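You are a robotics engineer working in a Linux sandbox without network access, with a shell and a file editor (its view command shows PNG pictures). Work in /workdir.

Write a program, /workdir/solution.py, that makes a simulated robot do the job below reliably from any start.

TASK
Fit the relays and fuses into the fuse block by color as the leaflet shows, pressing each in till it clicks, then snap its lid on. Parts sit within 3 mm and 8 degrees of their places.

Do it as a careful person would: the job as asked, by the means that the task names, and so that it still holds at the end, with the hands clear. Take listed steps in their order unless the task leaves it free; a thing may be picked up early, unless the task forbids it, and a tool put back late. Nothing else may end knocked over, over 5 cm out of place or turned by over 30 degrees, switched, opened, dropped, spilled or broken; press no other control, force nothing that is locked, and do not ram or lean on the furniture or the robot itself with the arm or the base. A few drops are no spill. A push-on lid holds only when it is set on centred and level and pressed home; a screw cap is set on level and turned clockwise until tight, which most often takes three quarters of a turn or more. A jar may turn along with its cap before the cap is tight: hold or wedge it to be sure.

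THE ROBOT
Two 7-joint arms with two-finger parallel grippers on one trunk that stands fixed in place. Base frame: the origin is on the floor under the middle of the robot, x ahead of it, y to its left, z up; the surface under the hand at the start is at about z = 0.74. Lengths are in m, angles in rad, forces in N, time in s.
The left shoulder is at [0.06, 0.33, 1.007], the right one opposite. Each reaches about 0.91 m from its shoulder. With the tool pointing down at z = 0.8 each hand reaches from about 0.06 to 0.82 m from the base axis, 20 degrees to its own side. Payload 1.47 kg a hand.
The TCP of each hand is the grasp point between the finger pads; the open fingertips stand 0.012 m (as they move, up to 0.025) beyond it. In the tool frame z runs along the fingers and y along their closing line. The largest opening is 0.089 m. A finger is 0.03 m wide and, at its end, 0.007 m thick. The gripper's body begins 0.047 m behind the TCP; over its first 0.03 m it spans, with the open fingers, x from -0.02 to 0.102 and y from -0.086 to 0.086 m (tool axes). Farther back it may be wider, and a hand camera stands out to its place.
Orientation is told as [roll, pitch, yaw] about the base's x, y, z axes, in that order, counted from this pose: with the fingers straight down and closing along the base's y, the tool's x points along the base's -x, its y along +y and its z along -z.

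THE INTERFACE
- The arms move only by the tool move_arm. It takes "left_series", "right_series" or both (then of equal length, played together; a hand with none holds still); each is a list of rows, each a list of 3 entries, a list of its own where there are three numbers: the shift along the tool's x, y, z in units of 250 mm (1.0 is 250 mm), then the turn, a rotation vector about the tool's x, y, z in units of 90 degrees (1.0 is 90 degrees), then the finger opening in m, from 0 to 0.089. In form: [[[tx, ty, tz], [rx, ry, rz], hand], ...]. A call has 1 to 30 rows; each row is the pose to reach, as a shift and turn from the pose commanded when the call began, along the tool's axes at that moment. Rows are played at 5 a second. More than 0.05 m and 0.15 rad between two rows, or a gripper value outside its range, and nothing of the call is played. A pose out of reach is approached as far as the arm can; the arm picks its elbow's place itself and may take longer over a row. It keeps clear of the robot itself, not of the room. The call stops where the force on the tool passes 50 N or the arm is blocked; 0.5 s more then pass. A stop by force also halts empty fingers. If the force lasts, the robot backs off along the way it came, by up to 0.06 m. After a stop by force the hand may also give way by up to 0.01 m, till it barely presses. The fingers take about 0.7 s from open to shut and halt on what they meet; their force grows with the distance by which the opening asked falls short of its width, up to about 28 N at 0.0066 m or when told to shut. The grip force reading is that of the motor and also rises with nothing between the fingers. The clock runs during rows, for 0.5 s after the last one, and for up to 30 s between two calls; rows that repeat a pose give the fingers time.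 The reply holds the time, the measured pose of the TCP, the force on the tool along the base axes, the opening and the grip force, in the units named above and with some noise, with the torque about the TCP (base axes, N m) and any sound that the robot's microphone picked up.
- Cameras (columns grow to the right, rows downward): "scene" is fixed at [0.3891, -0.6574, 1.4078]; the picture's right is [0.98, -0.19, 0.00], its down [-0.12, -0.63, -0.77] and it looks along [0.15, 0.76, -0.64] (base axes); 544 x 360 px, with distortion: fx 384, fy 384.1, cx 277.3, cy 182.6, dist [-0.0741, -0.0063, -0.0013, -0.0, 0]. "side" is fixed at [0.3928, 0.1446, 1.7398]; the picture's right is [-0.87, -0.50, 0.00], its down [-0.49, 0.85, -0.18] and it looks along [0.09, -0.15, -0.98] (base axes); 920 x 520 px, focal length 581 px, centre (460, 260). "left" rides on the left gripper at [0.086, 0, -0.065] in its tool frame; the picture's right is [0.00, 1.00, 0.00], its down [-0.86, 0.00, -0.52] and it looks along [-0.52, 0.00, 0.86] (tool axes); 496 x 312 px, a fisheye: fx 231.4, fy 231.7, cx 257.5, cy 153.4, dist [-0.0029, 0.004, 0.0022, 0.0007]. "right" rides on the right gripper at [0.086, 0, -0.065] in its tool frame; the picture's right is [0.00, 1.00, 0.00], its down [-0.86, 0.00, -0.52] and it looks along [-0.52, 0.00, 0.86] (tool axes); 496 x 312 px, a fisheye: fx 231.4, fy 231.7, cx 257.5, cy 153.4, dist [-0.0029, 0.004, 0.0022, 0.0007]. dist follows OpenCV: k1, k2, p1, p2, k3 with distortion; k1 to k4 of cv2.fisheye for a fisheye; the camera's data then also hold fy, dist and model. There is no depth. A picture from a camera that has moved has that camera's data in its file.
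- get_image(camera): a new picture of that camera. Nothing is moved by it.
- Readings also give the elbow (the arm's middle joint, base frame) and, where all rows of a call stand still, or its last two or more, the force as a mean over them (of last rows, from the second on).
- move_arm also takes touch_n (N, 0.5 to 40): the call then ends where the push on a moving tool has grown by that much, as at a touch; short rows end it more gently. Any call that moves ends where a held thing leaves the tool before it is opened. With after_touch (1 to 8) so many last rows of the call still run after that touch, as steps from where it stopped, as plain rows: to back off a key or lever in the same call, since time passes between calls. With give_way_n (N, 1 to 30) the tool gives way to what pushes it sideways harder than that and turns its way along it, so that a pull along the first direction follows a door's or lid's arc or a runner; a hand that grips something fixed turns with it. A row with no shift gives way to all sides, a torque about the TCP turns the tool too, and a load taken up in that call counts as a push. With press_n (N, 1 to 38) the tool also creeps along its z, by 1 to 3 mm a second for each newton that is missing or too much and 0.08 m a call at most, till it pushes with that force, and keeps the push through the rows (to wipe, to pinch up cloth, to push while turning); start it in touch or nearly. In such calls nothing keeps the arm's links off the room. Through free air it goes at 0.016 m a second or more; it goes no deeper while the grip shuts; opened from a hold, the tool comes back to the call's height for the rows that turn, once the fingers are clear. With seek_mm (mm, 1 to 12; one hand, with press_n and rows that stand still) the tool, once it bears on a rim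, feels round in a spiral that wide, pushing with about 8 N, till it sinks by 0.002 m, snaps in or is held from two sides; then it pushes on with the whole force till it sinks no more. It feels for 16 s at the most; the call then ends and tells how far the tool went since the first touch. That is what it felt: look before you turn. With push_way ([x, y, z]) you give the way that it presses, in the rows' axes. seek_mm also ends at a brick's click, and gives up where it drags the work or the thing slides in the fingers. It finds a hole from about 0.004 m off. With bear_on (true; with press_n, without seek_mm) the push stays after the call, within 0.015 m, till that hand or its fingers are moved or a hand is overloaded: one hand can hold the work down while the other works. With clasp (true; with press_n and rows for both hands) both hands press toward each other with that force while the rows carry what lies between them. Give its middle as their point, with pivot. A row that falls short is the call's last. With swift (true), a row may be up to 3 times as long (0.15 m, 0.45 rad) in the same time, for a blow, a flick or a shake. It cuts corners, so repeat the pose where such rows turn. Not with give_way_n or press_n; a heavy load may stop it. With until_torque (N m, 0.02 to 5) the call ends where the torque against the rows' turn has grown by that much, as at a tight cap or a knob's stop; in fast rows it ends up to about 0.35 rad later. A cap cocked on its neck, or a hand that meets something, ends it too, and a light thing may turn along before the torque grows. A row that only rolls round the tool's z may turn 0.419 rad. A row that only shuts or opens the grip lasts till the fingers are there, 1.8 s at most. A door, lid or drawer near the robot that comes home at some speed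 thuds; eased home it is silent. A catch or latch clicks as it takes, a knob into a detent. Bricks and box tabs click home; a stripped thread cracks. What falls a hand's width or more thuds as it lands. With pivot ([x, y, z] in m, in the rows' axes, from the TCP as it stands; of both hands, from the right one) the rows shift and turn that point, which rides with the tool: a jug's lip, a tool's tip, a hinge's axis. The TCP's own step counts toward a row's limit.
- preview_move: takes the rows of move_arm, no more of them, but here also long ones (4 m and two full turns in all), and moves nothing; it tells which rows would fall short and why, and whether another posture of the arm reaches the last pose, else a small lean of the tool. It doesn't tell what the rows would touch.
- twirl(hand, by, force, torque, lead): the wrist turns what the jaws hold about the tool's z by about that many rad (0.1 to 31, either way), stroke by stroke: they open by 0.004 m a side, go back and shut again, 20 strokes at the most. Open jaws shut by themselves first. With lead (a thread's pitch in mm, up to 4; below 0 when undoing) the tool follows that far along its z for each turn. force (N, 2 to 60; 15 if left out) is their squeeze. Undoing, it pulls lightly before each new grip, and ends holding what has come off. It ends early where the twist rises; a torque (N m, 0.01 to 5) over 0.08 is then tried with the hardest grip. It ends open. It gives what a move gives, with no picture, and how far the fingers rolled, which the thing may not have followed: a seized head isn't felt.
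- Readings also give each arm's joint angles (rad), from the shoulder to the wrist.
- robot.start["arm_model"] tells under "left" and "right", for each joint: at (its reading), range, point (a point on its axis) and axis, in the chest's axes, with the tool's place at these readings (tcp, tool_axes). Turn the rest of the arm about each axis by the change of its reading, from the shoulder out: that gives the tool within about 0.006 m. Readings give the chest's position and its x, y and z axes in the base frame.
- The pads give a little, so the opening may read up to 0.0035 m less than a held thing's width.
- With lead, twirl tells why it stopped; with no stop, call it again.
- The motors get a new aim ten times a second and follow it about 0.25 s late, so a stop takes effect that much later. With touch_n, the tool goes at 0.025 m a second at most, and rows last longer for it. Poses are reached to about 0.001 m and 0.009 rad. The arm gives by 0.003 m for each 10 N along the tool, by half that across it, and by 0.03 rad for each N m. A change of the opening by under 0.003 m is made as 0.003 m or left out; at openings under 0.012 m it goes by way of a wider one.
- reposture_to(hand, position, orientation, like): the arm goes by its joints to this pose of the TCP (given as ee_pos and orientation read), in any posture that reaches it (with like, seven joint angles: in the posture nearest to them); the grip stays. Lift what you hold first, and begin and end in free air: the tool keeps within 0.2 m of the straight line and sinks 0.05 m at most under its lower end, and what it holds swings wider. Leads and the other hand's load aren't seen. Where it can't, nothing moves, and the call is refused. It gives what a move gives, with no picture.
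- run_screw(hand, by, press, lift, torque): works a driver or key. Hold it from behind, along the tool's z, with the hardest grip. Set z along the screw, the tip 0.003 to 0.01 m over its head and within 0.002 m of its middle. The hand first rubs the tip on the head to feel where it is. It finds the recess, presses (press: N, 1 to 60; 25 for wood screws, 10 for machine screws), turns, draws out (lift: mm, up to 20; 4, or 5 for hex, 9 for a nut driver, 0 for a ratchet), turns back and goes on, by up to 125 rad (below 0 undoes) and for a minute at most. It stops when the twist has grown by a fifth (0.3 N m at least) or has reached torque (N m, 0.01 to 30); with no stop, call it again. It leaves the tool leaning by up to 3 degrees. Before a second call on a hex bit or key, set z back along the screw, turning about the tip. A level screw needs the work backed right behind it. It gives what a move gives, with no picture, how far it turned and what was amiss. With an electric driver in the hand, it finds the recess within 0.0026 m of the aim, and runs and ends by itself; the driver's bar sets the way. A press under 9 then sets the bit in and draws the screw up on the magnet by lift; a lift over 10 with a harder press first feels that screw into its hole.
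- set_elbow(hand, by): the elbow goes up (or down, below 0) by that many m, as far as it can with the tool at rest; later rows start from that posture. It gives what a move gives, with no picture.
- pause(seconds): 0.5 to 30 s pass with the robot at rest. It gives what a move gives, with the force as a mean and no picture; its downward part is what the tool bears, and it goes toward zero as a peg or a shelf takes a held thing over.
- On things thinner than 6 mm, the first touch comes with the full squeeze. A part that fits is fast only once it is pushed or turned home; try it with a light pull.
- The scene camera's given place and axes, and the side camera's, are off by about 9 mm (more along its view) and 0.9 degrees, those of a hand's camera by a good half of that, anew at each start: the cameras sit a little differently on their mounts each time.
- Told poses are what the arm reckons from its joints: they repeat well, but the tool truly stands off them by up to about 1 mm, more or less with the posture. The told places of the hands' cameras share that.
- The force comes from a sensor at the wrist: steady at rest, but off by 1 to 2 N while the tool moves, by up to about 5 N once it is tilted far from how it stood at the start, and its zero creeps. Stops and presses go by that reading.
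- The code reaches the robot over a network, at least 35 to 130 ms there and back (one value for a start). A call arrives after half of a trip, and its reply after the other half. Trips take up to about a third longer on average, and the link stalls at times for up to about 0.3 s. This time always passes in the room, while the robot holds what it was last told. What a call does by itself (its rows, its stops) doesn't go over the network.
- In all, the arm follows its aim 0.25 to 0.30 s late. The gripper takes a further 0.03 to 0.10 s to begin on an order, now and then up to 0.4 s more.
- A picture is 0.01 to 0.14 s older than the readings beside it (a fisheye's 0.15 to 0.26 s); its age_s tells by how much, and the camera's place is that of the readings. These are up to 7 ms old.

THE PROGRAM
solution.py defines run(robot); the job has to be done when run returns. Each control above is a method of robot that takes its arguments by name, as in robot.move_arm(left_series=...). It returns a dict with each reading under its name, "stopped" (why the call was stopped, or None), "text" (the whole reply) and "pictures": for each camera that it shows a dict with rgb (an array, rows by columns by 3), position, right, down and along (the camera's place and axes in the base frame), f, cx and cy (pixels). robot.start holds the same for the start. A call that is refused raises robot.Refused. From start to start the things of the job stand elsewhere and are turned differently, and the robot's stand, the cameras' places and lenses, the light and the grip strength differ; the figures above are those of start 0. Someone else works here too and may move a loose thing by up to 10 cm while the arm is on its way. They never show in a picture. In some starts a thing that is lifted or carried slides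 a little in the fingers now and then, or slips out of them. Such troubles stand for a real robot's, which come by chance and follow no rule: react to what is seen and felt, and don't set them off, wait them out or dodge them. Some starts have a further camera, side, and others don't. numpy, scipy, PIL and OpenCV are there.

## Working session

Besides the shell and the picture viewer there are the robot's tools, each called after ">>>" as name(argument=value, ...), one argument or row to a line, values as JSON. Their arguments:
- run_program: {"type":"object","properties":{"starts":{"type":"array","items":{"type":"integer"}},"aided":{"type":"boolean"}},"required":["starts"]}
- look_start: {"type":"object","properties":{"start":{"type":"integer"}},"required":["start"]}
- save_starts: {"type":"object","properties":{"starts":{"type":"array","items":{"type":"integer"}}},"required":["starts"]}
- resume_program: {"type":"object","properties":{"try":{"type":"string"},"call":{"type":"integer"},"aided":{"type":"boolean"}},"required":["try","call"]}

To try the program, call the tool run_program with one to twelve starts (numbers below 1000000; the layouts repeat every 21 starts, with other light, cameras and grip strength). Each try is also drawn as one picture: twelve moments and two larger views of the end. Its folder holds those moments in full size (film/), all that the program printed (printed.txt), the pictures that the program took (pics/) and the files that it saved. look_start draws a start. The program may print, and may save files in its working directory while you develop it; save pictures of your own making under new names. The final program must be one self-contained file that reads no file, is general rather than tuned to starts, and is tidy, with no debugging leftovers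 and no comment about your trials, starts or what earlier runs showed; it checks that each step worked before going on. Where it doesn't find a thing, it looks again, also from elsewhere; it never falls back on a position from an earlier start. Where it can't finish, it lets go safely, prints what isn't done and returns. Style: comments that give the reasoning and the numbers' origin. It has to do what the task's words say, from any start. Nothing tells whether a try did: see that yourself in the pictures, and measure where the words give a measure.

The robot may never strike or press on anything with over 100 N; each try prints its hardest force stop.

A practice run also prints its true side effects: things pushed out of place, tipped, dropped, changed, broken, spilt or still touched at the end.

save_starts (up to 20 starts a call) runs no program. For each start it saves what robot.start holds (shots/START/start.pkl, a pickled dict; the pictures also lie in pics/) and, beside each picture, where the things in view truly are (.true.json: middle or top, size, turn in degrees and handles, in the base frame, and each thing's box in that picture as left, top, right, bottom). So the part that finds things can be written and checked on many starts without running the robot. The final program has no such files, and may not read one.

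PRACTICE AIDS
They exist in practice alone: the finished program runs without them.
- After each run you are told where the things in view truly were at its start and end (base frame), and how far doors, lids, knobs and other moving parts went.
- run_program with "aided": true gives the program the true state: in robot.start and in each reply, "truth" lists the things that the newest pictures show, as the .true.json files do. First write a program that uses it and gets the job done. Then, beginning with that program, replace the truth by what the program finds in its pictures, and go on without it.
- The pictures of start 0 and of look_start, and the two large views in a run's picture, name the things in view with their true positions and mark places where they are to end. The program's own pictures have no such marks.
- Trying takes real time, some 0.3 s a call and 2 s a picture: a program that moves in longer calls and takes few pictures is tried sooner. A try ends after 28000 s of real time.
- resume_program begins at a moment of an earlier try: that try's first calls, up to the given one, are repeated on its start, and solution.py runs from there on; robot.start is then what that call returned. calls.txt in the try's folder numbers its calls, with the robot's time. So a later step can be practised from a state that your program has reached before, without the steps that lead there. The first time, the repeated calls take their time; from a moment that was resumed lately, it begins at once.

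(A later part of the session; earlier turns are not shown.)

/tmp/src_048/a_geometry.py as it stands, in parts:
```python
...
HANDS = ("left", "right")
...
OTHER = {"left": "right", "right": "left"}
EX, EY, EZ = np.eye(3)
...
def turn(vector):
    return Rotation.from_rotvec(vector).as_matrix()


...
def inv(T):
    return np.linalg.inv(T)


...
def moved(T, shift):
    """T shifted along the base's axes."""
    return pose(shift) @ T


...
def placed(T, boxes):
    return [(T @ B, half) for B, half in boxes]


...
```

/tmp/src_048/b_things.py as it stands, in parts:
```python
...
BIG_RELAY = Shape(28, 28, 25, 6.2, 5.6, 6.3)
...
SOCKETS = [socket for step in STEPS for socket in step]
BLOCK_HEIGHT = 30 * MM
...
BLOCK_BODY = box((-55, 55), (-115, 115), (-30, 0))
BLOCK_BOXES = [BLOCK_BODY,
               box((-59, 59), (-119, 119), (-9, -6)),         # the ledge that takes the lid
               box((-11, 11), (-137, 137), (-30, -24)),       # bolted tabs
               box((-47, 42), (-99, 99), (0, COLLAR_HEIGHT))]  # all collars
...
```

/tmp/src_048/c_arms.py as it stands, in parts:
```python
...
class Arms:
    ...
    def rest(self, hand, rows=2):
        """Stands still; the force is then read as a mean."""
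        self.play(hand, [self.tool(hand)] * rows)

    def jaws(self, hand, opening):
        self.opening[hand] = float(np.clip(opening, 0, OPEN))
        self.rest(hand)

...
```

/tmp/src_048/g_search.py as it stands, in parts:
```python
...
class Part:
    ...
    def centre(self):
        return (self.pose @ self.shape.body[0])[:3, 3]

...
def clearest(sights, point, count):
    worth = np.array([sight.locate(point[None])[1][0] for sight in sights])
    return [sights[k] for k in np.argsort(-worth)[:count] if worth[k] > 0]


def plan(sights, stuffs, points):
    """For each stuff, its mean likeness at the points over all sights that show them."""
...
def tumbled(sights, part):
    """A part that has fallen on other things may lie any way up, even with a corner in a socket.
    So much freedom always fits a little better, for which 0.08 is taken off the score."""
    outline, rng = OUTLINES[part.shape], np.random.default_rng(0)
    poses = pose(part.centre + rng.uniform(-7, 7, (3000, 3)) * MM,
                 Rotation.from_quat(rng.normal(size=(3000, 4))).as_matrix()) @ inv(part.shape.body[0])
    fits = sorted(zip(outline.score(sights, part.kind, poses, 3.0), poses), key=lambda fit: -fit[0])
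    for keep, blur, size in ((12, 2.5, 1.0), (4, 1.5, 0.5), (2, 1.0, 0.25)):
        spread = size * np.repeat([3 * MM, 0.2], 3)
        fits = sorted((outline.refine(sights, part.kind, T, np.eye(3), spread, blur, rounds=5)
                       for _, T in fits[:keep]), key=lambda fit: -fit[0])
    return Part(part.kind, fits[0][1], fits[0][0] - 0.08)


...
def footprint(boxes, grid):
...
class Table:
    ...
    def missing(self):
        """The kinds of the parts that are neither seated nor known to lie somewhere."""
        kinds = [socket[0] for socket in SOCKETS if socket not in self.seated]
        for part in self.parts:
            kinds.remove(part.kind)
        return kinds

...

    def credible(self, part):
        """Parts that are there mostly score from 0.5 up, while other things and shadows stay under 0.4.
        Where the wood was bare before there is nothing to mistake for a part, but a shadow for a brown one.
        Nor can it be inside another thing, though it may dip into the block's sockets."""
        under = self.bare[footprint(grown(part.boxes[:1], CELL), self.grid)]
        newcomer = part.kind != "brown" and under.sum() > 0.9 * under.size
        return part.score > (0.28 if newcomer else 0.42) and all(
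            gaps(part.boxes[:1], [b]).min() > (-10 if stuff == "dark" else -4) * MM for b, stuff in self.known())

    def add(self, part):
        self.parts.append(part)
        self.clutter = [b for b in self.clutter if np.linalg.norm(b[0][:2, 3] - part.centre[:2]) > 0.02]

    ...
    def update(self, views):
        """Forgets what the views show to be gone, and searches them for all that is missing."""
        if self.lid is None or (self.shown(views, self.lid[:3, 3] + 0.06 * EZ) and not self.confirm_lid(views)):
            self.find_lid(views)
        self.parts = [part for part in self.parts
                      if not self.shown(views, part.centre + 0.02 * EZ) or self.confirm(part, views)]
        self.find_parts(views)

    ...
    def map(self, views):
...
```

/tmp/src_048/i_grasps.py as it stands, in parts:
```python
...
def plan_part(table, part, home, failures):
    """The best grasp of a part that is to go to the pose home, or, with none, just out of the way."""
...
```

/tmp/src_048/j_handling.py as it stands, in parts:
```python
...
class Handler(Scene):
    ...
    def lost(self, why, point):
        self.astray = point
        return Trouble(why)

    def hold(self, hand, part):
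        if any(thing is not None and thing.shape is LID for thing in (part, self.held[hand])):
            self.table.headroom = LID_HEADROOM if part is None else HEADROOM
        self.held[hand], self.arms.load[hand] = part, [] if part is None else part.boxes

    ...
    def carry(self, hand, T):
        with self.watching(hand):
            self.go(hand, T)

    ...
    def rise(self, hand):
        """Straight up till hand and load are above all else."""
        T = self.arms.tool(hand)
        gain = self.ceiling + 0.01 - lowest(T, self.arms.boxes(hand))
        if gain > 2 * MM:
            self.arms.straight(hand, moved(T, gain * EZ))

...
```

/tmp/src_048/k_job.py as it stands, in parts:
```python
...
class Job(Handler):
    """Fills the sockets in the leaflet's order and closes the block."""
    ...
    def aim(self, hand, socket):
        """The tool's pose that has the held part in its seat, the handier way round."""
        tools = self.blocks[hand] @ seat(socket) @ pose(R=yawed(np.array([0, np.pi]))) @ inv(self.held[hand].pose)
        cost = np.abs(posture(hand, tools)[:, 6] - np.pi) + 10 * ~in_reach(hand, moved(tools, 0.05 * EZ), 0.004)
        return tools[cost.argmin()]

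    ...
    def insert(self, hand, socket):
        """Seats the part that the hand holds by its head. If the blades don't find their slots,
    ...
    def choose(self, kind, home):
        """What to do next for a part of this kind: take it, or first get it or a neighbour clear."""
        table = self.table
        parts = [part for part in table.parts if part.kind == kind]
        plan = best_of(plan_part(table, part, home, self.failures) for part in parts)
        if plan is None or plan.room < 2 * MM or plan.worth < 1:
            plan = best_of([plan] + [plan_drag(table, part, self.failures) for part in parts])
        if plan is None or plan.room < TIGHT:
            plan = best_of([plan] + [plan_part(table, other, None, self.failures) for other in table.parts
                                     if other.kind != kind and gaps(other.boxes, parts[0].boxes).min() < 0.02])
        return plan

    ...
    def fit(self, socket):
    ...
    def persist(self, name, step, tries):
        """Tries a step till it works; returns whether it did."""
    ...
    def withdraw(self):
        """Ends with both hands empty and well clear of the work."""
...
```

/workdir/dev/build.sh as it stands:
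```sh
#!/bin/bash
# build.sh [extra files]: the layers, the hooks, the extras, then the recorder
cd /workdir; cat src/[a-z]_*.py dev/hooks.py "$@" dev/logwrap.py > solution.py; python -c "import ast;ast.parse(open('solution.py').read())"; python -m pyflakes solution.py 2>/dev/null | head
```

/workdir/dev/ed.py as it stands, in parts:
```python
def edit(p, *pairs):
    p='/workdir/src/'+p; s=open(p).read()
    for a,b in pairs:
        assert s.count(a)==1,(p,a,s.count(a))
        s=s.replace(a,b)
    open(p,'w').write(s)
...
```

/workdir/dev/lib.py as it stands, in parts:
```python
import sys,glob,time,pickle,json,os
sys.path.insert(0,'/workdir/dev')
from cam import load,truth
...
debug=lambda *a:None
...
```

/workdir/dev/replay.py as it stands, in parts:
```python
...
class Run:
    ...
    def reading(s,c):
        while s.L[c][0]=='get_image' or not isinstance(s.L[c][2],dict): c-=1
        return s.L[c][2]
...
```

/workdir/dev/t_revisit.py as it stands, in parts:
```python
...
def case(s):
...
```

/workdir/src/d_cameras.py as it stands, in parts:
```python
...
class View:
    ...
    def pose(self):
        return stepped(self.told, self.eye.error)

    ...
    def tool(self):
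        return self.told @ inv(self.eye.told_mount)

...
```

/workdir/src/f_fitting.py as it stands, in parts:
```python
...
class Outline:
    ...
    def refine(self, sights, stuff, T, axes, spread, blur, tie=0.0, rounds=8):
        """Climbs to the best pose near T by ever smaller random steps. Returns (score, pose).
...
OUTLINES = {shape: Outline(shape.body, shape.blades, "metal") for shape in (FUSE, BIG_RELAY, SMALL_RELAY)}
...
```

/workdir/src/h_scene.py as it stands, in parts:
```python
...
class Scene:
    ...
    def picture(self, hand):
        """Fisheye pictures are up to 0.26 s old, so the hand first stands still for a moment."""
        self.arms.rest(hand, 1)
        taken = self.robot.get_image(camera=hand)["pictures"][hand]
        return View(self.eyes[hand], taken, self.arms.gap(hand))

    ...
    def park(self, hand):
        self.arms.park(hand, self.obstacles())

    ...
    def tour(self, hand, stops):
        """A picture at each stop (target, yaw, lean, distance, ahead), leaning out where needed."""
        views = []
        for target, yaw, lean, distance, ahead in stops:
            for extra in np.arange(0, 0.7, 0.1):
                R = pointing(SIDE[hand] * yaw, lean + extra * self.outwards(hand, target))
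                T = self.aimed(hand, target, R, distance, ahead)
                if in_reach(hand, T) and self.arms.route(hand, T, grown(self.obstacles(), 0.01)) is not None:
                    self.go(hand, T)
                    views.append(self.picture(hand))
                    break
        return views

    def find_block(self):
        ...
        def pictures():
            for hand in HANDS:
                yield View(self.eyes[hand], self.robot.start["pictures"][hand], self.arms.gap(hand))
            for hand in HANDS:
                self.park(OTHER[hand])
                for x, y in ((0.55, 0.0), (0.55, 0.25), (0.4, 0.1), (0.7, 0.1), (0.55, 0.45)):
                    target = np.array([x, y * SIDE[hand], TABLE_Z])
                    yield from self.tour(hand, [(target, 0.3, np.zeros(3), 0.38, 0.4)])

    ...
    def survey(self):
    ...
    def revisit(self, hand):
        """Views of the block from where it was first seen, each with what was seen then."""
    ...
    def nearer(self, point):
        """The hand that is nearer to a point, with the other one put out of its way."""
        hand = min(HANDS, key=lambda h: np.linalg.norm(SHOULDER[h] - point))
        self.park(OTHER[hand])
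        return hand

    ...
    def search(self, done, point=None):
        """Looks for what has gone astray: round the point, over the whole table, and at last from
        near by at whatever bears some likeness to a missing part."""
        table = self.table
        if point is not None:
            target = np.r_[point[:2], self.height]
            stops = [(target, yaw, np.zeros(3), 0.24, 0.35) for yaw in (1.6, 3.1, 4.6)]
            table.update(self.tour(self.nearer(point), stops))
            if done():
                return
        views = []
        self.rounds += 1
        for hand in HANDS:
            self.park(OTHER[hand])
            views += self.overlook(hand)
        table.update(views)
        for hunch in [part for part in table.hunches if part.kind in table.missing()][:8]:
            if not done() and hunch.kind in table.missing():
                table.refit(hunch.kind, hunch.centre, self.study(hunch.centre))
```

View /tmp/m1001.png

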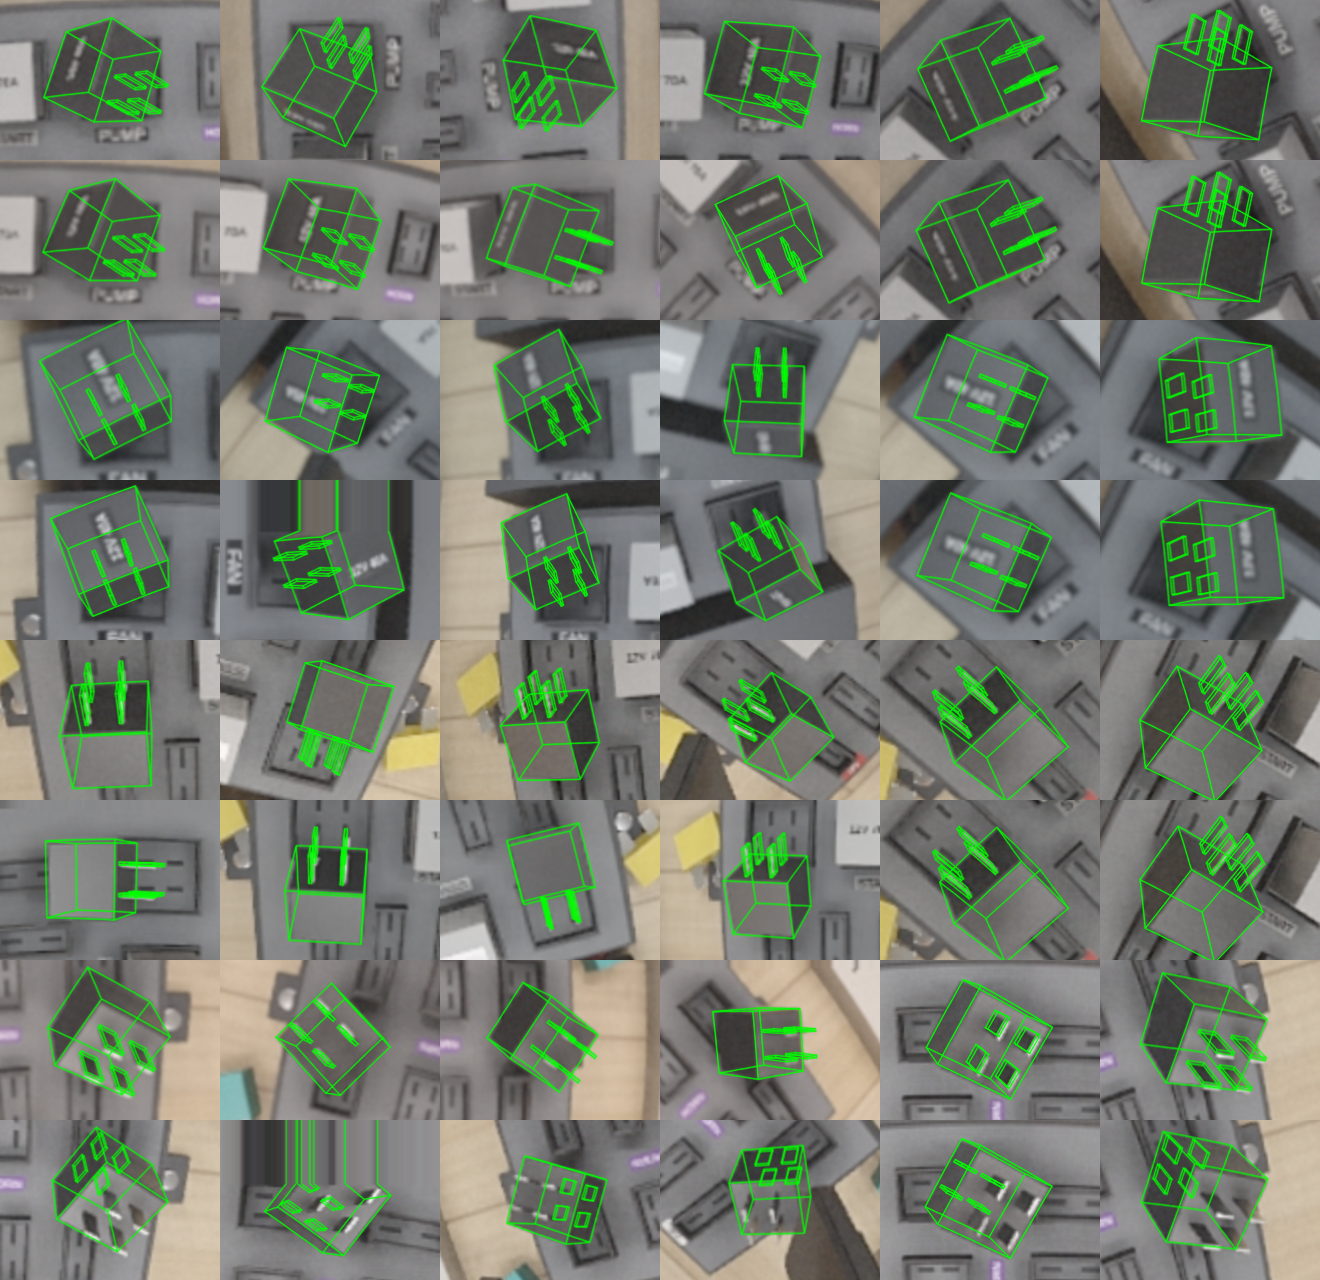

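```bash
cd /workdir && cat dev/ed.py && cat > /tmp/e.py <<'E'
import sys; sys.path.insert(0,'/workdir/dev')
from ed import edit
edit('g_search.py',
('''    So much freedom always fits a little better, for which 0.08 is taken off the score."""
    outline, rng = OUTLINES[part.shape], np.random.default_rng(0)
''','''    Its body looks alike from many sides, so at last the blades are tried on each of its faces.
    So much freedom always fits a little better, for which 0.08 is taken off the score."""
    outline, middle, rng = OUTLINES[part.shape], part.shape.body[0], np.random.default_rng(0)
'''),
('''.as_matrix()) @ inv(part.shape.body[0])
''','''.as_matrix()) @ inv(middle)
'''),
('''    return Part(part.kind, fits[0][1], fits[0][0] - 0.08)
''','''    turned = fits[0][1] @ middle @ pose(R=Rotation.create_group("O").as_matrix()) @ inv(middle)
    score, T = max((outline.refine(sights, part.kind, T, np.eye(3), spread, 1.0, rounds=5) for T in turned),
                   key=lambda fit: fit[0])
    return Part(part.kind, T, score - 0.08)
'''),
('''    def credible(self, part):
''','''    def find_on_block(self, views):
        """A black relay that has dropped on the black block shows only against earlier sights of the block.
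        Its likeness then peaks at 0.5 or so, that of shadows under 0.2. Other views can neither confirm
        nor rule it out, which a score of -1 stands for."""
        sights, points = self.sights(views), self.grid + (BLOCK_HEIGHT + 0.02) * EZ
        seen = gaussian_filter(plan(sights, ["black"], points)[0], 2)
        seen *= footprint(placed(self.block, BLOCK_BOXES), self.grid)
        point = points[np.unravel_index(seen.argmax(), seen.shape)]
        debug("   on block %.2f" % seen.max(), point.round(3))
        if seen.max() > 0.3:
            part = tumbled(clearest(sights, point, 6), Part("black", pose(point) @ inv(BIG_RELAY.body[0])))
            debug("   tumbled %.2f" % part.score, part.centre.round(3), part.pose[2, :3].round(2))
            part.score, part.studied = -1.0, True
            self.add(part)

    def credible(self, part):
'''))
edit('h_scene.py',
('''        """Looks for what has gone astray: round the point, over the whole table, and at last from
        near by at whatever bears some likeness to a missing part."""
''','''        """Looks for what has gone astray: round the point, over the whole table, on the block, and
        at last from near by at whatever bears some likeness to a missing part."""
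'''),
('''        table.update(views)
        for hunch''','''        table.update(views)
        if "black" in table.missing() and not done():
            table.find_on_block(self.revisit(self.nearer(self.block[:3, 3])))
        for hunch'''),
('''        self.park(OTHER[hand])
        views = []
        for first in''','''        views = []
        for first in'''))
edit('k_job.py',
('''        """What to do next for a part of this kind: take it, or first get it or a neighbour clear."""
''','''        """What to do next for a part of this kind: take it, or first get it or a neighbour clear.
        One that can't be made out where it lies is first put on the bare table."""
'''),
('''plan_part(table, part, home, self.failures) for part in parts)''','''plan_part(table, part, home if part.score > 0 else None, self.failures) for part in parts)'''))
E
python /tmp/e.py && cat > dev/t_revisit2.py <<'E'
from t_revisit import *
import lib
lib.debug=print
for s in map(int,sys.argv[1:]):
  r,j,views,tr=case(s); c=np.array(tr['centre']); t=j.table
  for h in HANDS:
    print('==',s,h,len(views[h]),tr['centre'],tr['tilt'],t.missing())
    t0=time.time(); n=len(t.parts); t.find_on_block(views[h])
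    if len(t.parts)==n: continue
    p=t.parts[-1]
    print('  ->',(((p.pose@p.shape.hull[0])[:3,3]-c)*1e3).round(1),'tilt %.0f'%np.degrees(np.arccos(p.pose[2,2])),'%.0fs'%(time.time()-t0))
    pl=plan_part(t,p,None,[])
    print('  plan',pl and (pl.use,pl.hand,round(pl.room*1e3,1),round(pl.worth,1),pl.tool[:3,2].round(2))); t.parts.remove(p)
E
export OMP_NUM_THREADS=1 OPENBLAS_NUM_THREADS=1; cd dev && (python t_revisit2.py 1001 1003 1005 1007 > /tmp/a.txt 2>&1 & python t_revisit2.py 1004 1000 1002 1006 > /tmp/b.txt 2>&1; wait; cat /tmp/a.txt /tmp/b.txt); cat t_tumble.py
```

```text
def edit(p, *pairs):
    p='/workdir/src/'+p; s=open(p).read()
    for a,b in pairs:
        assert s.count(a)==1,(p,a,s.count(a))
        s=s.replace(a,b)
    open(p,'w').write(s)
def between(p,a,b,new):
    p='/workdir/src/'+p; s=open(p).read(); i=s.index(a); j=s.index(b,i) if b else len(s)
    open(p,'w').write(s[:i]+new+s[j:])
== 1001 left 8 [0.614, 0.074, 0.786] 57 ['black']
   on block 0.64 [0.614 0.082 0.79 ]
   tumbled 0.37 [0.617 0.077 0.787] [-0.79  0.33  0.52]
  -> [ 0.  -1.5 -2.1] tilt 59 8s
  plan ('move', 'right', np.float64(6.8), np.float64(4.9), array([-0.08,  0.61, -0.79]))
== 1001 right 8 [0.614, 0.074, 0.786] 57 ['black']
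   on block 0.65 [0.614 0.086 0.79 ]
   tumbled 0.36 [0.617 0.078 0.787] [ 0.79 -0.33  0.52]
  -> [-0.  -0.8 -1.7] tilt 59 8s
  plan ('move', 'right', np.float64(6.2), np.float64(4.9), array([-0.08,  0.61, -0.79]))
== 1003 left 8 [0.624, 0.164, 0.787] 29 ['black']
   on block 0.52 [0.618 0.157 0.79 ]
   tumbled 0.34 [0.627 0.164 0.79 ] [0.18 0.43 0.88]
  -> [ 0.6 -0.2 -2. ] tilt 28 8s
  plan ('move', 'left', np.float64(5.0), np.float64(5.1), array([ 0.24,  0.28, -0.93]))
== 1003 right 8 [0.624, 0.164, 0.787] 29 ['black']
   on block 0.59 [0.618 0.157 0.79 ]
   tumbled 0.36 [0.627 0.163 0.791] [0.19 0.43 0.88]
  -> [ 0.1 -1.2 -1.7] tilt 28 8s
  plan ('move', 'left', np.float64(4.7), np.float64(5.1), array([ 0.23,  0.29, -0.93]))
== 1005 left 8 [0.544, 0.161, 0.789] 108 ['black', 'brown']
   on block 0.56 [0.548 0.155 0.79 ]
   tumbled 0.49 [0.538 0.162 0.787] [ 0.94  0.   -0.34]
  -> [-0.4  0.8 -0.3] tilt 110 8s
  plan ('move', 'left', np.float64(4.9), np.float64(5.8), array([ 0.34, -0.  , -0.94]))
== 1005 right 8 [0.544, 0.161, 0.789] 108 ['black', 'brown']
   on block 0.48 [0.548 0.155 0.79 ]
   tumbled 0.41 [0.538 0.162 0.787] [ 0.94  0.01 -0.33]
  -> [-0.5  0.9  0.5] tilt 109 8s
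  plan ('move', 'left', np.float64(4.2), np.float64(5.9), array([ 0.33, -0.  , -0.94]))
== 1007 left 8 [0.544, -0.11, 0.793] 163 ['black']
   on block 0.55 [ 0.552 -0.101  0.79 ]
   tumbled 0.43 [ 0.545 -0.109  0.786] [-0.17 -0.21 -0.96]
  -> [-0.2  0.3 -1.1] tilt 164 8s
  plan ('move', 'right', np.float64(6.5), np.float64(5.4), array([ 0.77, -0.34, -0.53]))
== 1007 right 8 [0.544, -0.11, 0.793] 163 ['black']
   on block 0.54 [ 0.552 -0.101  0.79 ]
   tumbled 0.42 [ 0.546 -0.11   0.786] [ 0.16  0.27 -0.95]
  -> [ 0.   0.3 -0.9] tilt 162 7s
  plan ('move', 'right', np.float64(7.0), np.float64(5.5), array([ 0.81, -0.35, -0.48]))
== 1004 left 8 [0.625, -0.053, 0.754] 90 ['black']
   on block 0.07 [ 0.6   -0.046  0.79 ]
== 1004 right 8 [0.625, -0.053, 0.754] 90 ['black']
   on block 0.01 [0.569 0.026 0.79 ]
== 1000 left 8 [0.509, -0.052, 0.754] 90 ['black']
   on block 0.28 [0.594 0.168 0.79 ]
== 1000 right 8 [0.509, -0.052, 0.754] 90 ['black']
   on block 0.31 [0.594 0.168 0.79 ]
   tumbled 0.42 [0.593 0.185 0.769] [0.27 0.87 0.41]
  -> [ 82.2 231.4  12.1] tilt 66 8s
  plan ('move', 'left', np.float64(7.0), np.float64(6.1), array([-0.16,  0.46, -0.87]))
== 1002 left 8 [0.718, 0.013, 0.754] 90 ['black']
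   on block 0.00 [ 0.211 -0.671  0.79 ]
== 1002 right 8 [0.718, 0.013, 0.754] 90 ['black']
   on block 0.04 [ 0.606 -0.09   0.79 ]
== 1006 left 8 [0.52, 0.174, 0.754] 90 ['black', 'brown']
   on block 0.09 [0.534 0.148 0.79 ]
== 1006 right 8 [0.52, 0.174, 0.754] 90 ['black', 'brown']
   on block 0.06 [0.602 0.064 0.79 ]
from replay import *
def tumbled(sights, kind, point):
    shape, rng = KINDS[kind][0], np.random.default_rng(0)
    outline = OUTLINES[shape]
    poses = pose(point + rng.uniform(-7, 7, (3000, 3)) * MM, Rotation.from_quat(rng.normal(size=(3000, 4))).as_matrix()) @ inv(shape.body[0])
    order = np.argsort(-outline.score(sights[:4], kind, poses, 3.0))
    fits = [(0, T) for T in poses[order[:12]]]
    for keep, blur, size in ((12, 2.5, 1.0), (4, 1.5, 0.5), (2, 1.0, 0.25)):
        fits = sorted([outline.refine(sights, kind, T, np.eye(3), size * np.repeat([3 * MM, 0.2], 3), blur, rounds=5) for _, T in fits[:keep]], key=lambda f: -f[0])
        print([round(f[0],2) for f in fits])
    return Part(kind, fits[0][1], fits[0][0])
R=Run('032_start47'); j=R.job(118); t=j.table
ims=[]
for shots in ([121,125,129],[187,190],[134,137,140,143,146,149,153,156,159,163,167,170]):
    views=[R.view(j,c) for c in shots]; pt=np.array([.56,.015,.795])
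    S=clearest(t.sights(views),pt,6)
    t0=time.time(); p0=fit_part(S,'grey',pt,t.rests()); t1=time.time(); p=tumbled(S,'grey',p0.centre)
    print('%.2f'%p0.score,p0.centre,'%.2f'%p.score,(p.pose@p.shape.hull[0])[:3,3],np.degrees(np.arccos(p.pose[2,2])),p.bottom,gaps(p.boxes,[b for b,_ in t.rests()]).min(0)*1e3,t1-t0,time.time()-t1)
    for s in S[:3]:
        im=draw(s.view,p.boxes,k=3); u,v=(s.view.project(p.centre[None])[0]*3).astype(int); ims.append(cv2.copyMakeBorder(im,150,150,150,150,0)[v:v+300,u:u+300])
sheet(ims,4)
```

```bash
cd /workdir && python - <<'E'
import sys; sys.path.insert(0,'/workdir/dev')
from ed import edit
edit('g_search.py',('seen *= footprint(placed(self.block, BLOCK_BOXES), self.grid)','seen *= footprint(placed(self.block, [BLOCK_BODY]), self.grid)'))
E
cat > /tmp/exp2.py <<'E'
def run(robot):
    job = Job(robot); job.survey(); rng = np.random.default_rng(int(abs(robot.start["left_ee_pos"][0]) * 1e6))
    job.persist("grey", lambda: job.fit(SOCKETS[0]), 4)
    second = rng.random() < 0.5
    if second: job.persist("black", lambda: job.fit(SOCKETS[1]), 4)
    socket = SOCKETS[1 + second]
    def insert(hand, socket):
        del job.insert
        job.park(OTHER[hand])
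        T = moved(job.aim(hand, socket), 0.05 * EZ + rng.choice([0.1, 0.5, 1]) * rng.uniform([-0.05, -0.05, 0], [0.015, 0.01, 0]))
        job.carry(hand, T @ pose(R=turn(rng.normal() * 0.1 * EY)))
        job.arms.jaws(hand, 0.06); job.hold(hand, None); job.arms.rest(hand, 5); job.rise(hand)
        job.picture(hand); print('DROPPED', [(t['centre'], t['tilt']) for t in job._truth if 'black' in t['name']])
        raise job.lost('dropped', job.arms.tool(hand)[:3, 3])
    job.insert = insert
    ok = job.persist("black", lambda: job.fit(socket), 6)
    job.withdraw()
    print('RESULT', second, ok, job.arms.reading['t'])
E
dev/build.sh /tmp/exp2.py
```

```text
(no output)
```

>>> run_program(
  starts=[1001,1003,1005,1007,1004,1008,1009,1010],
  aided=true,
)

```text
start 1001: the program ran to its end; ended at 645 s after 393 calls; force stops 0; side effects: none; picture: runs/050_start1001/film.png
truly, at the start (base frame, m): red fuse middle [0.724, 0.354, 0.744], turned 93.0 degrees; yellow fuse middle [0.481, 0.223, 0.744], turned -88.0 degrees; blue fuse middle [0.79, 0.322, 0.744], turned -66.0 degrees; green fuse middle [0.589, 0.222, 0.749], turned 112.0 degrees; brown fuse middle [0.42, 0.282, 0.744], turned 54.0 degrees; orange fuse middle [0.582, 0.344, 0.744], turned -112.0 degrees; white fuse middle [0.729, 0.241, 0.744], turned 139.0 degrees; black relay middle [0.701, -0.125, 0.764], turned 0.0 degrees; grey relay middle [0.577, -0.079, 0.754], turned -120.0 degrees; black relay middle [0.459, -0.087, 0.754], turned 172.0 degrees; purple relay middle [0.758, -0.08, 0.748], turned 124.0 degrees; teal relay middle [0.65, -0.057, 0.748], turned 55.0 degrees; fuse block lid middle [0.747, 0.083, 0.767], turned -88.0 degrees; spacer sleeve middle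 [0.553, -0.34, 0.751], turned -90.0 degrees; carbon drag washer middle [0.63, -0.343, 0.761], turned -90.0 degrees
truly, at the end (base frame, m): red fuse middle [0.724, 0.354, 0.744], turned 93.0 degrees; yellow fuse middle [0.481, 0.223, 0.744], turned -88.0 degrees; blue fuse middle [0.79, 0.322, 0.744], turned -66.0 degrees; green fuse middle [0.589, 0.222, 0.749], turned 112.0 degrees; brown fuse middle [0.42, 0.282, 0.744], turned 54.0 degrees; orange fuse middle [0.582, 0.344, 0.744], turned -112.0 degrees; white fuse middle [0.729, 0.241, 0.744], turned 139.0 degrees; black relay middle [0.615, 0.07, 0.777], turned -90.0 degrees; grey relay middle [0.615, 0.116, 0.777], turned -90.0 degrees; black relay middle [0.615, 0.162, 0.777], turned -90.0 degrees; purple relay middle [0.758, -0.08, 0.748], turned 124.0 degrees; teal relay middle [0.65, -0.057, 0.748], turned 55.0 degrees; fuse block lid middle [0.747, 0.083, 0.767], turned -88.0 degrees; main gear middle [0.553, -0.415, 0.744], turned -90.0 degrees; spacer sleeve middle [0.553, -0.34, 0.751], turned -90.0 degrees; decoy wing middle [0.516, 0.65, 0.759], turned -180.0 degrees
 235 TROUBLE black dropped 
 393 RESULT True True 644.9

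start 1003: the program ran to its end; ended at 935 s after 537 calls; force stops 0; side effects: none; picture: runs/050_start1003/film.png
truly, at the start (base frame, m): red fuse middle [0.685, 0.357, 0.744], turned 145.0 degrees; yellow fuse middle [0.591, 0.377, 0.744], turned -66.0 degrees; blue fuse middle [0.737, 0.34, 0.744], turned -166.0 degrees; green fuse middle [0.549, 0.338, 0.744], turned -124.0 degrees; brown fuse middle [0.471, 0.275, 0.744], turned 73.0 degrees; orange fuse middle [0.63, 0.377, 0.744], turned -177.0 degrees; white fuse middle [0.832, 0.354, 0.744], turned -143.0 degrees; black relay middle [0.701, -0.125, 0.764], turned 0.0 degrees; grey relay middle [0.473, 0.028, 0.754], turned -69.0 degrees; black relay middle [0.447, -0.047, 0.754], turned 28.0 degrees; purple relay middle [0.759, -0.068, 0.748], turned -68.0 degrees; teal relay middle [0.645, -0.069, 0.748], turned 62.0 degrees; fuse block lid middle [0.716, 0.089, 0.767], turned -88.0 degrees; spacer sleeve middle [0.553, -0.34, 0.751], turned -90.0 degrees; decoy wing middle [0.516, 0.65, 0.759], turned 180.0 degrees; carbon drag washer middle [0.63, -0.343, 0.761], turned -90.0 degrees
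truly, at the end (base frame, m): red fuse middle [0.685, 0.357, 0.744], turned 145.0 degrees; yellow fuse middle [0.591, 0.377, 0.744], turned -66.0 degrees; blue fuse middle [0.737, 0.34, 0.744], turned -166.0 degrees; green fuse middle [0.549, 0.338, 0.744], turned -124.0 degrees; brown fuse middle [0.471, 0.275, 0.744], turned 73.0 degrees; orange fuse middle [0.63, 0.377, 0.744], turned -177.0 degrees; white fuse middle [0.832, 0.354, 0.744], turned -143.0 degrees; black relay middle [0.636, 0.161, 0.785], turned -1.0 degrees; grey relay middle [0.615, 0.116, 0.777], turned -90.0 degrees; black relay middle [0.594, 0.158, 0.787], turned -90.0 degrees; purple relay middle [0.759, -0.068, 0.748], turned -68.0 degrees; teal relay middle [0.645, -0.069, 0.748], turned 62.0 degrees; fuse block lid middle [0.717, 0.089, 0.767], turned -89.0 degrees; main gear middle [0.553, -0.415, 0.744], turned -90.0 degrees; spacer sleeve middle [0.553, -0.34, 0.751], turned -90.0 degrees; decoy wing middle [0.516, 0.65, 0.759], turned 180.0 degrees
 161 TROUBLE black the black one is not where it was 
 208 TROUBLE black dropped 
 335 TROUBLE black it does not go into its socket 
 531 TROUBLE black it does not go into its socket 
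 537 RESULT False False 935.1

start 1005: the program ran to its end; ended at 585 s after 338 calls; force stops 0; side effects: none; picture: runs/050_start1005/film.png
truly, at the start (base frame, m): red fuse middle [0.632, 0.244, 0.744], turned -86.0 degrees; yellow fuse middle [0.555, 0.217, 0.748], turned 27.0 degrees; blue fuse middle [0.681, 0.353, 0.744], turned -28.0 degrees; green fuse middle [0.572, 0.353, 0.744], turned 7.0 degrees; brown fuse middle [0.427, 0.211, 0.744], turned 33.0 degrees; orange fuse middle [0.593, 0.285, 0.762], turned 0.0 degrees; white fuse middle [0.739, 0.346, 0.744], turned -93.0 degrees; black relay middle [0.599, -0.075, 0.754], turned 45.0 degrees; grey relay middle [0.535, -0.125, 0.764], turned 0.0 degrees; black relay middle [0.396, -0.065, 0.754], turned -54.0 degrees; purple relay middle [0.716, -0.206, 0.748], turned 67.0 degrees; teal relay middle [0.593, -0.125, 0.764], turned 0.0 degrees; fuse block lid middle [0.684, 0.086, 0.767], turned -86.0 degrees
truly, at the end (base frame, m): red fuse middle [0.632, 0.244, 0.744], turned -86.0 degrees; yellow fuse middle [0.555, 0.217, 0.748], turned 27.0 degrees; blue fuse middle [0.681, 0.353, 0.744], turned -28.0 degrees; green fuse middle [0.572, 0.353, 0.744], turned 7.0 degrees; brown fuse middle [0.427, 0.211, 0.744], turned 33.0 degrees; orange fuse middle [0.593, 0.285, 0.762], turned 0.0 degrees; white fuse middle [0.739, 0.346, 0.744], turned -93.0 degrees; black relay middle [0.565, 0.162, 0.777], turned 90.0 degrees; grey relay middle [0.565, 0.116, 0.777], turned -90.0 degrees; black relay middle [0.61, 0.102, 0.776], turned -180.0 degrees; purple relay middle [0.716, -0.206, 0.748], turned 67.0 degrees; teal relay middle [0.593, -0.125, 0.764], turned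 0.0 degrees; fuse block lid middle [0.688, 0.086, 0.767], turned -87.0 degrees; main gear middle [0.503, -0.415, 0.744], turned -90.0 degrees; spacer sleeve middle [0.503, -0.34, 0.751], turned -90.0 degrees; steel drag washer middle [0.58, -0.407, 0.761], turned -90.0 degrees
 169 TROUBLE black dropped 
 338 RESULT False True 585.0

start 1007: the program ran to its end; ended at 662 s after 392 calls; force stops 0; side effects: none; picture: runs/050_start1007/film.png
truly, at the start (base frame, m): red fuse middle [0.668, 0.245, 0.744], turned 97.0 degrees; yellow fuse middle [0.523, 0.119, 0.748], turned 90.0 degrees; blue fuse middle [0.652, 0.107, 0.744], turned 40.0 degrees; green fuse middle [0.551, 0.142, 0.744], turned 154.0 degrees; brown fuse middle [0.349, 0.053, 0.744], turned 153.0 degrees; orange fuse middle [0.565, 0.235, 0.744], turned -14.0 degrees; white fuse middle [0.722, 0.113, 0.744], turned -39.0 degrees; black relay middle [0.622, -0.353, 0.754], turned 176.0 degrees; grey relay middle [0.535, -0.225, 0.764], turned 0.0 degrees; black relay middle [0.565, -0.283, 0.754], turned 0.0 degrees; purple relay middle [0.704, -0.343, 0.748], turned -164.0 degrees; teal relay middle [0.6, -0.164, 0.748], turned 23.0 degrees; fuse block lid middle [0.706, -0.057, 0.767], turned -86.0 degrees; decoy wing middle [0.466, 0.55, 0.759], turned -180.0 degrees; spacer sleeve middle [0.503, -0.44, 0.751], turned -90.0 degrees; decoy battery middle [0.713, 0.471, 0.757], turned 0.0 degrees
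truly, at the end (base frame, m): red fuse middle [0.668, 0.245, 0.744], turned 97.0 degrees; yellow fuse middle [0.523, 0.119, 0.748], turned 90.0 degrees; blue fuse middle [0.652, 0.107, 0.744], turned 40.0 degrees; green fuse middle [0.551, 0.142, 0.744], turned 154.0 degrees; brown fuse middle [0.349, 0.053, 0.744], turned 153.0 degrees; orange fuse middle [0.565, 0.235, 0.744], turned -14.0 degrees; white fuse middle [0.722, 0.113, 0.744], turned -39.0 degrees; black relay middle [0.565, -0.03, 0.777], turned 90.0 degrees; grey relay middle [0.565, 0.016, 0.777], turned -90.0 degrees; black relay middle [0.565, 0.062, 0.777], turned -90.0 degrees; purple relay middle [0.704, -0.343, 0.748], turned -164.0 degrees; teal relay middle [0.6, -0.164, 0.748], turned 23.0 degrees; fuse block lid middle [0.706, -0.057, 0.767], turned -86.0 degrees; decoy wing middle [0.466, 0.55, 0.759], turned -180.0 degrees; spacer sleeve middle [0.503, -0.44, 0.751], turned -90.0 degrees; main gear middle [0.503, -0.515, 0.744], turned -90.0 degrees
 200 TROUBLE black it slipped out of the right hand 
 248 TROUBLE black dropped 
 335 TROUBLE black the fingers can't get at it 
 341 TROUBLE black the fingers can't get at it 
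 392 RESULT True True 662.4

start 1004: the program ran to its end; ended at 585 s after 363 calls; force stops 2, the hardest at 60 N; side effects: none; picture: runs/050_start1004/film.png
truly, at the start (base frame, m): red fuse middle [0.672, 0.135, 0.744], turned -62.0 degrees; yellow fuse middle [0.529, 0.117, 0.749], turned 101.0 degrees; blue fuse middle [0.713, 0.185, 0.762], turned 0.0 degrees; green fuse middle [0.553, 0.185, 0.762], turned 0.0 degrees; brown fuse middle [0.372, 0.08, 0.744], turned 11.0 degrees; orange fuse middle [0.608, 0.134, 0.744], turned -51.0 degrees; white fuse middle [0.773, 0.228, 0.744], turned 63.0 degrees; black relay middle [0.626, -0.171, 0.754], turned -153.0 degrees; grey relay middle [0.633, -0.287, 0.754], turned 179.0 degrees; black relay middle [0.375, -0.063, 0.754], turned 76.0 degrees; purple relay middle [0.718, -0.17, 0.748], turned 163.0 degrees; teal relay middle [0.561, -0.29, 0.748], turned -65.0 degrees; fuse block lid middle [0.694, -0.013, 0.767], turned -85.0 degrees; decoy wing middle [0.466, 0.55, 0.759], turned -180.0 degrees; spacer sleeve middle [0.503, -0.44, 0.751], turned -90.0 degrees
truly, at the end (base frame, m): red fuse middle [0.672, 0.135, 0.744], turned -62.0 degrees; yellow fuse middle [0.529, 0.117, 0.749], turned 101.0 degrees; blue fuse middle [0.713, 0.185, 0.762], turned 0.0 degrees; green fuse middle [0.553, 0.185, 0.762], turned 0.0 degrees; brown fuse middle [0.372, 0.08, 0.744], turned 11.0 degrees; orange fuse middle [0.608, 0.134, 0.744], turned -51.0 degrees; white fuse middle [0.773, 0.228, 0.744], turned 63.0 degrees; black relay middle [0.565, -0.03, 0.777], turned 90.0 degrees; grey relay middle [0.565, 0.016, 0.777], turned -90.0 degrees; black relay middle [0.565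, 0.062, 0.777], turned -90.0 degrees; purple relay middle [0.718, -0.17, 0.748], turned 163.0 degrees; teal relay middle [0.561, -0.29, 0.748], turned -65.0 degrees; fuse block lid middle [0.7, -0.012, 0.767], turned -85.0 degrees; decoy wing middle [0.466, 0.55, 0.759], turned -180.0 degrees; spacer sleeve middle [0.503, -0.44, 0.751], turned -90.0 degrees; main gear middle [0.503, -0.515, 0.744], turned -90.0 degrees
 103 TROUBLE grey the grey one is not where it was 
 275 TROUBLE black dropped 
 305 TROUBLE black the right hand was stopped on its way: stopped in row 3 (right hand): the force on the tool
 363 RESULT True True 585.5

start 1008: the program ran to its end; ended at 418 s after 258 calls; force stops 0; side effects: none; picture: runs/050_start1008/film.png
truly, at the start (base frame, m): red fuse middle [0.633, 0.235, 0.762], turned 0.0 degrees; yellow fuse middle [0.455, 0.097, 0.744], turned 133.0 degrees; blue fuse middle [0.647, 0.313, 0.744], turned 99.0 degrees; green fuse middle [0.553, 0.235, 0.762], turned 0.0 degrees; brown fuse middle [0.332, 0.065, 0.744], turned 141.0 degrees; orange fuse middle [0.611, 0.163, 0.744], turned 48.0 degrees; white fuse middle [0.728, 0.181, 0.744], turned -176.0 degrees; black relay middle [0.672, -0.282, 0.754], turned -45.0 degrees; grey relay middle [0.577, -0.293, 0.754], turned -8.0 degrees; black relay middle [0.506, -0.249, 0.754], turned -10.0 degrees; purple relay middle [0.735, -0.245, 0.748], turned 6.0 degrees; teal relay middle [0.449, -0.034, 0.748], turned -111.0 degrees; fuse block lid middle [0.7, 0.03, 0.767], turned -90.0 degrees; spacer sleeve middle [0.503, -0.39, 0.751], turned -90.0 degrees; carbon drag washer middle [0.58, -0.393, 0.761], turned -90.0 degrees; decoy wing middle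 [0.466, 0.6, 0.759], turned -180.0 degrees
truly, at the end (base frame, m): red fuse middle [0.633, 0.235, 0.762], turned 0.0 degrees; yellow fuse middle [0.455, 0.097, 0.744], turned 133.0 degrees; blue fuse middle [0.647, 0.313, 0.744], turned 99.0 degrees; green fuse middle [0.553, 0.235, 0.762], turned 0.0 degrees; brown fuse middle [0.332, 0.065, 0.744], turned 141.0 degrees; orange fuse middle [0.611, 0.163, 0.744], turned 48.0 degrees; white fuse middle [0.728, 0.181, 0.744], turned -176.0 degrees; black relay middle [0.565, 0.112, 0.777], turned -90.0 degrees; grey relay middle [0.565, 0.066, 0.777], turned -90.0 degrees; black relay middle [0.491, 0.19, 0.754], turned 179.0 degrees; purple relay middle [0.735, -0.245, 0.748], turned 6.0 degrees; teal relay middle [0.449, -0.034, 0.748], turned -111.0 degrees; fuse block lid middle [0.7, 0.03, 0.767], turned -90.0 degrees; main gear middle [0.503, -0.465, 0.744], turned -90.0 degrees; spacer sleeve middle [0.503, -0.39, 0.751], turned -90.0 degrees; decoy wing middle [0.466, 0.6, 0.759], turned -180.0 degrees
 196 TROUBLE black dropped 
 258 RESULT False True 418.4

start 1009: the program ran to its end; ended at 974 s after 584 calls; force stops 0; side effects: none; picture: runs/050_start1009/film.png
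truly, at the start (base frame, m): red fuse middle [0.697, 0.196, 0.744], turned 168.0 degrees; yellow fuse middle [0.404, 0.098, 0.744], turned 19.0 degrees; blue fuse middle [0.755, 0.189, 0.744], turned 65.0 degrees; green fuse middle [0.524, 0.164, 0.748], turned 151.0 degrees; brown fuse middle [0.312, 0.131, 0.744], turned -169.0 degrees; orange fuse middle [0.613, 0.127, 0.744], turned -62.0 degrees; white fuse middle [0.639, 0.188, 0.744], turned -102.0 degrees; black relay middle [0.612, -0.275, 0.754], turned 87.0 degrees; grey relay middle [0.47, -0.249, 0.754], turned -162.0 degrees; black relay middle [0.343, -0.165, 0.754], turned 43.0 degrees; purple relay middle [0.757, -0.263, 0.748], turned 2.0 degrees; teal relay middle [0.633, -0.211, 0.748], turned 6.0 degrees; fuse block lid middle [0.7, 0.03, 0.767], turned -90.0 degrees; spacer sleeve middle [0.503, -0.39, 0.751], turned -90.0 degrees
truly, at the end (base frame, m): red fuse middle [0.697, 0.196, 0.744], turned 168.0 degrees; yellow fuse middle [0.404, 0.098, 0.744], turned 19.0 degrees; blue fuse middle [0.755, 0.189, 0.744], turned 65.0 degrees; green fuse middle [0.524, 0.164, 0.748], turned 151.0 degrees; brown fuse middle [0.312, 0.131, 0.744], turned -169.0 degrees; orange fuse middle [0.613, 0.127, 0.744], turned -62.0 degrees; white fuse middle [0.639, 0.188, 0.744], turned -102.0 degrees; black relay middle [0.618, 0.021, 0.754], turned 142.0 degrees; grey relay middle [0.565, 0.066, 0.777], turned 90.0 degrees; black relay middle [0.558, 0.115, 0.786], turned -91.0 degrees; purple relay middle [0.757, -0.263, 0.748], turned 2.0 degrees; teal relay middle [0.633, -0.211, 0.748], turned 6.0 degrees; fuse block lid middle [0.703, 0.03, 0.767], turned -89.0 degrees; main gear middle [0.503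, -0.465, 0.744], turned -90.0 degrees; spacer sleeve middle [0.503, -0.39, 0.751], turned -90.0 degrees; steel drag washer middle [0.58, -0.457, 0.761], turned -90.0 degrees
 191 TROUBLE black dropped 
 337 TROUBLE black it does not go into its socket 
 410 TROUBLE black it does not go into its socket 
 579 TROUBLE black it does not go into its socket 
 584 RESULT False False 973.6

start 1010: the program ran to its end; ended at 400 s after 244 calls; force stops 0; side effects: none; picture: runs/050_start1010/film.png
truly, at the start (base frame, m): red fuse middle [0.617, 0.141, 0.744], turned 132.0 degrees; yellow fuse middle [0.412, 0.053, 0.744], turned -37.0 degrees; blue fuse middle [0.775, 0.206, 0.744], turned 141.0 degrees; green fuse middle [0.533, 0.136, 0.744], turned -98.0 degrees; brown fuse middle [0.319, 0.049, 0.744], turned -61.0 degrees; orange fuse middle [0.594, 0.119, 0.744], turned -141.0 degrees; white fuse middle [0.726, 0.142, 0.744], turned 174.0 degrees; black relay middle [0.622, -0.174, 0.754], turned 130.0 degrees; grey relay middle [0.482, -0.295, 0.754], turned 172.0 degrees; black relay middle [0.413, -0.175, 0.754], turned -85.0 degrees; purple relay middle [0.727, -0.166, 0.748], turned -64.0 degrees; teal relay middle [0.472, -0.174, 0.748], turned 146.0 degrees; fuse block lid middle [0.7, -0.02, 0.767], turned -90.0 degrees; decoy battery middle [0.713, 0.471, 0.757], turned 0.0 degrees; decoy wing middle [0.466, 0.55, 0.759], turned 180.0 degrees; spacer sleeve middle [0.503, -0.44, 0.751], turned -90.0 degrees
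truly, at the end (base frame, m): red fuse middle [0.645, 0.142, 0.744], turned 127.0 degrees; yellow fuse middle [0.412, 0.053, 0.744], turned -37.0 degrees; blue fuse middle [0.775, 0.206, 0.744], turned 141.0 degrees; green fuse middle [0.533, 0.136, 0.744], turned -98.0 degrees; brown fuse middle [0.319, 0.049, 0.744], turned -61.0 degrees; orange fuse middle [0.61, 0.117, 0.744], turned -149.0 degrees; white fuse middle [0.726, 0.142, 0.744], turned 174.0 degrees; black relay middle [0.565, 0.062, 0.777], turned -90.0 degrees; grey relay middle [0.565, 0.016, 0.777], turned -90.0 degrees; black relay middle [0.598, 0.146, 0.754], turned 90.0 degrees; purple relay middle [0.727, -0.166, 0.748], turned -64.0 degrees; teal relay middle [0.472, -0.174, 0.748], turned 146.0 degrees; fuse block lid middle [0.7, -0.02, 0.767], turned -90.0 degrees; decoy wing middle [0.466, 0.55, 0.759], turned 180.0 degrees; spacer sleeve middle [0.503, -0.44, 0.751], turned -90.0 degrees; main gear middle [0.503, -0.515, 0.744], turned -90.0 degrees
 183 TROUBLE black dropped 
 244 RESULT False True 400.2
```

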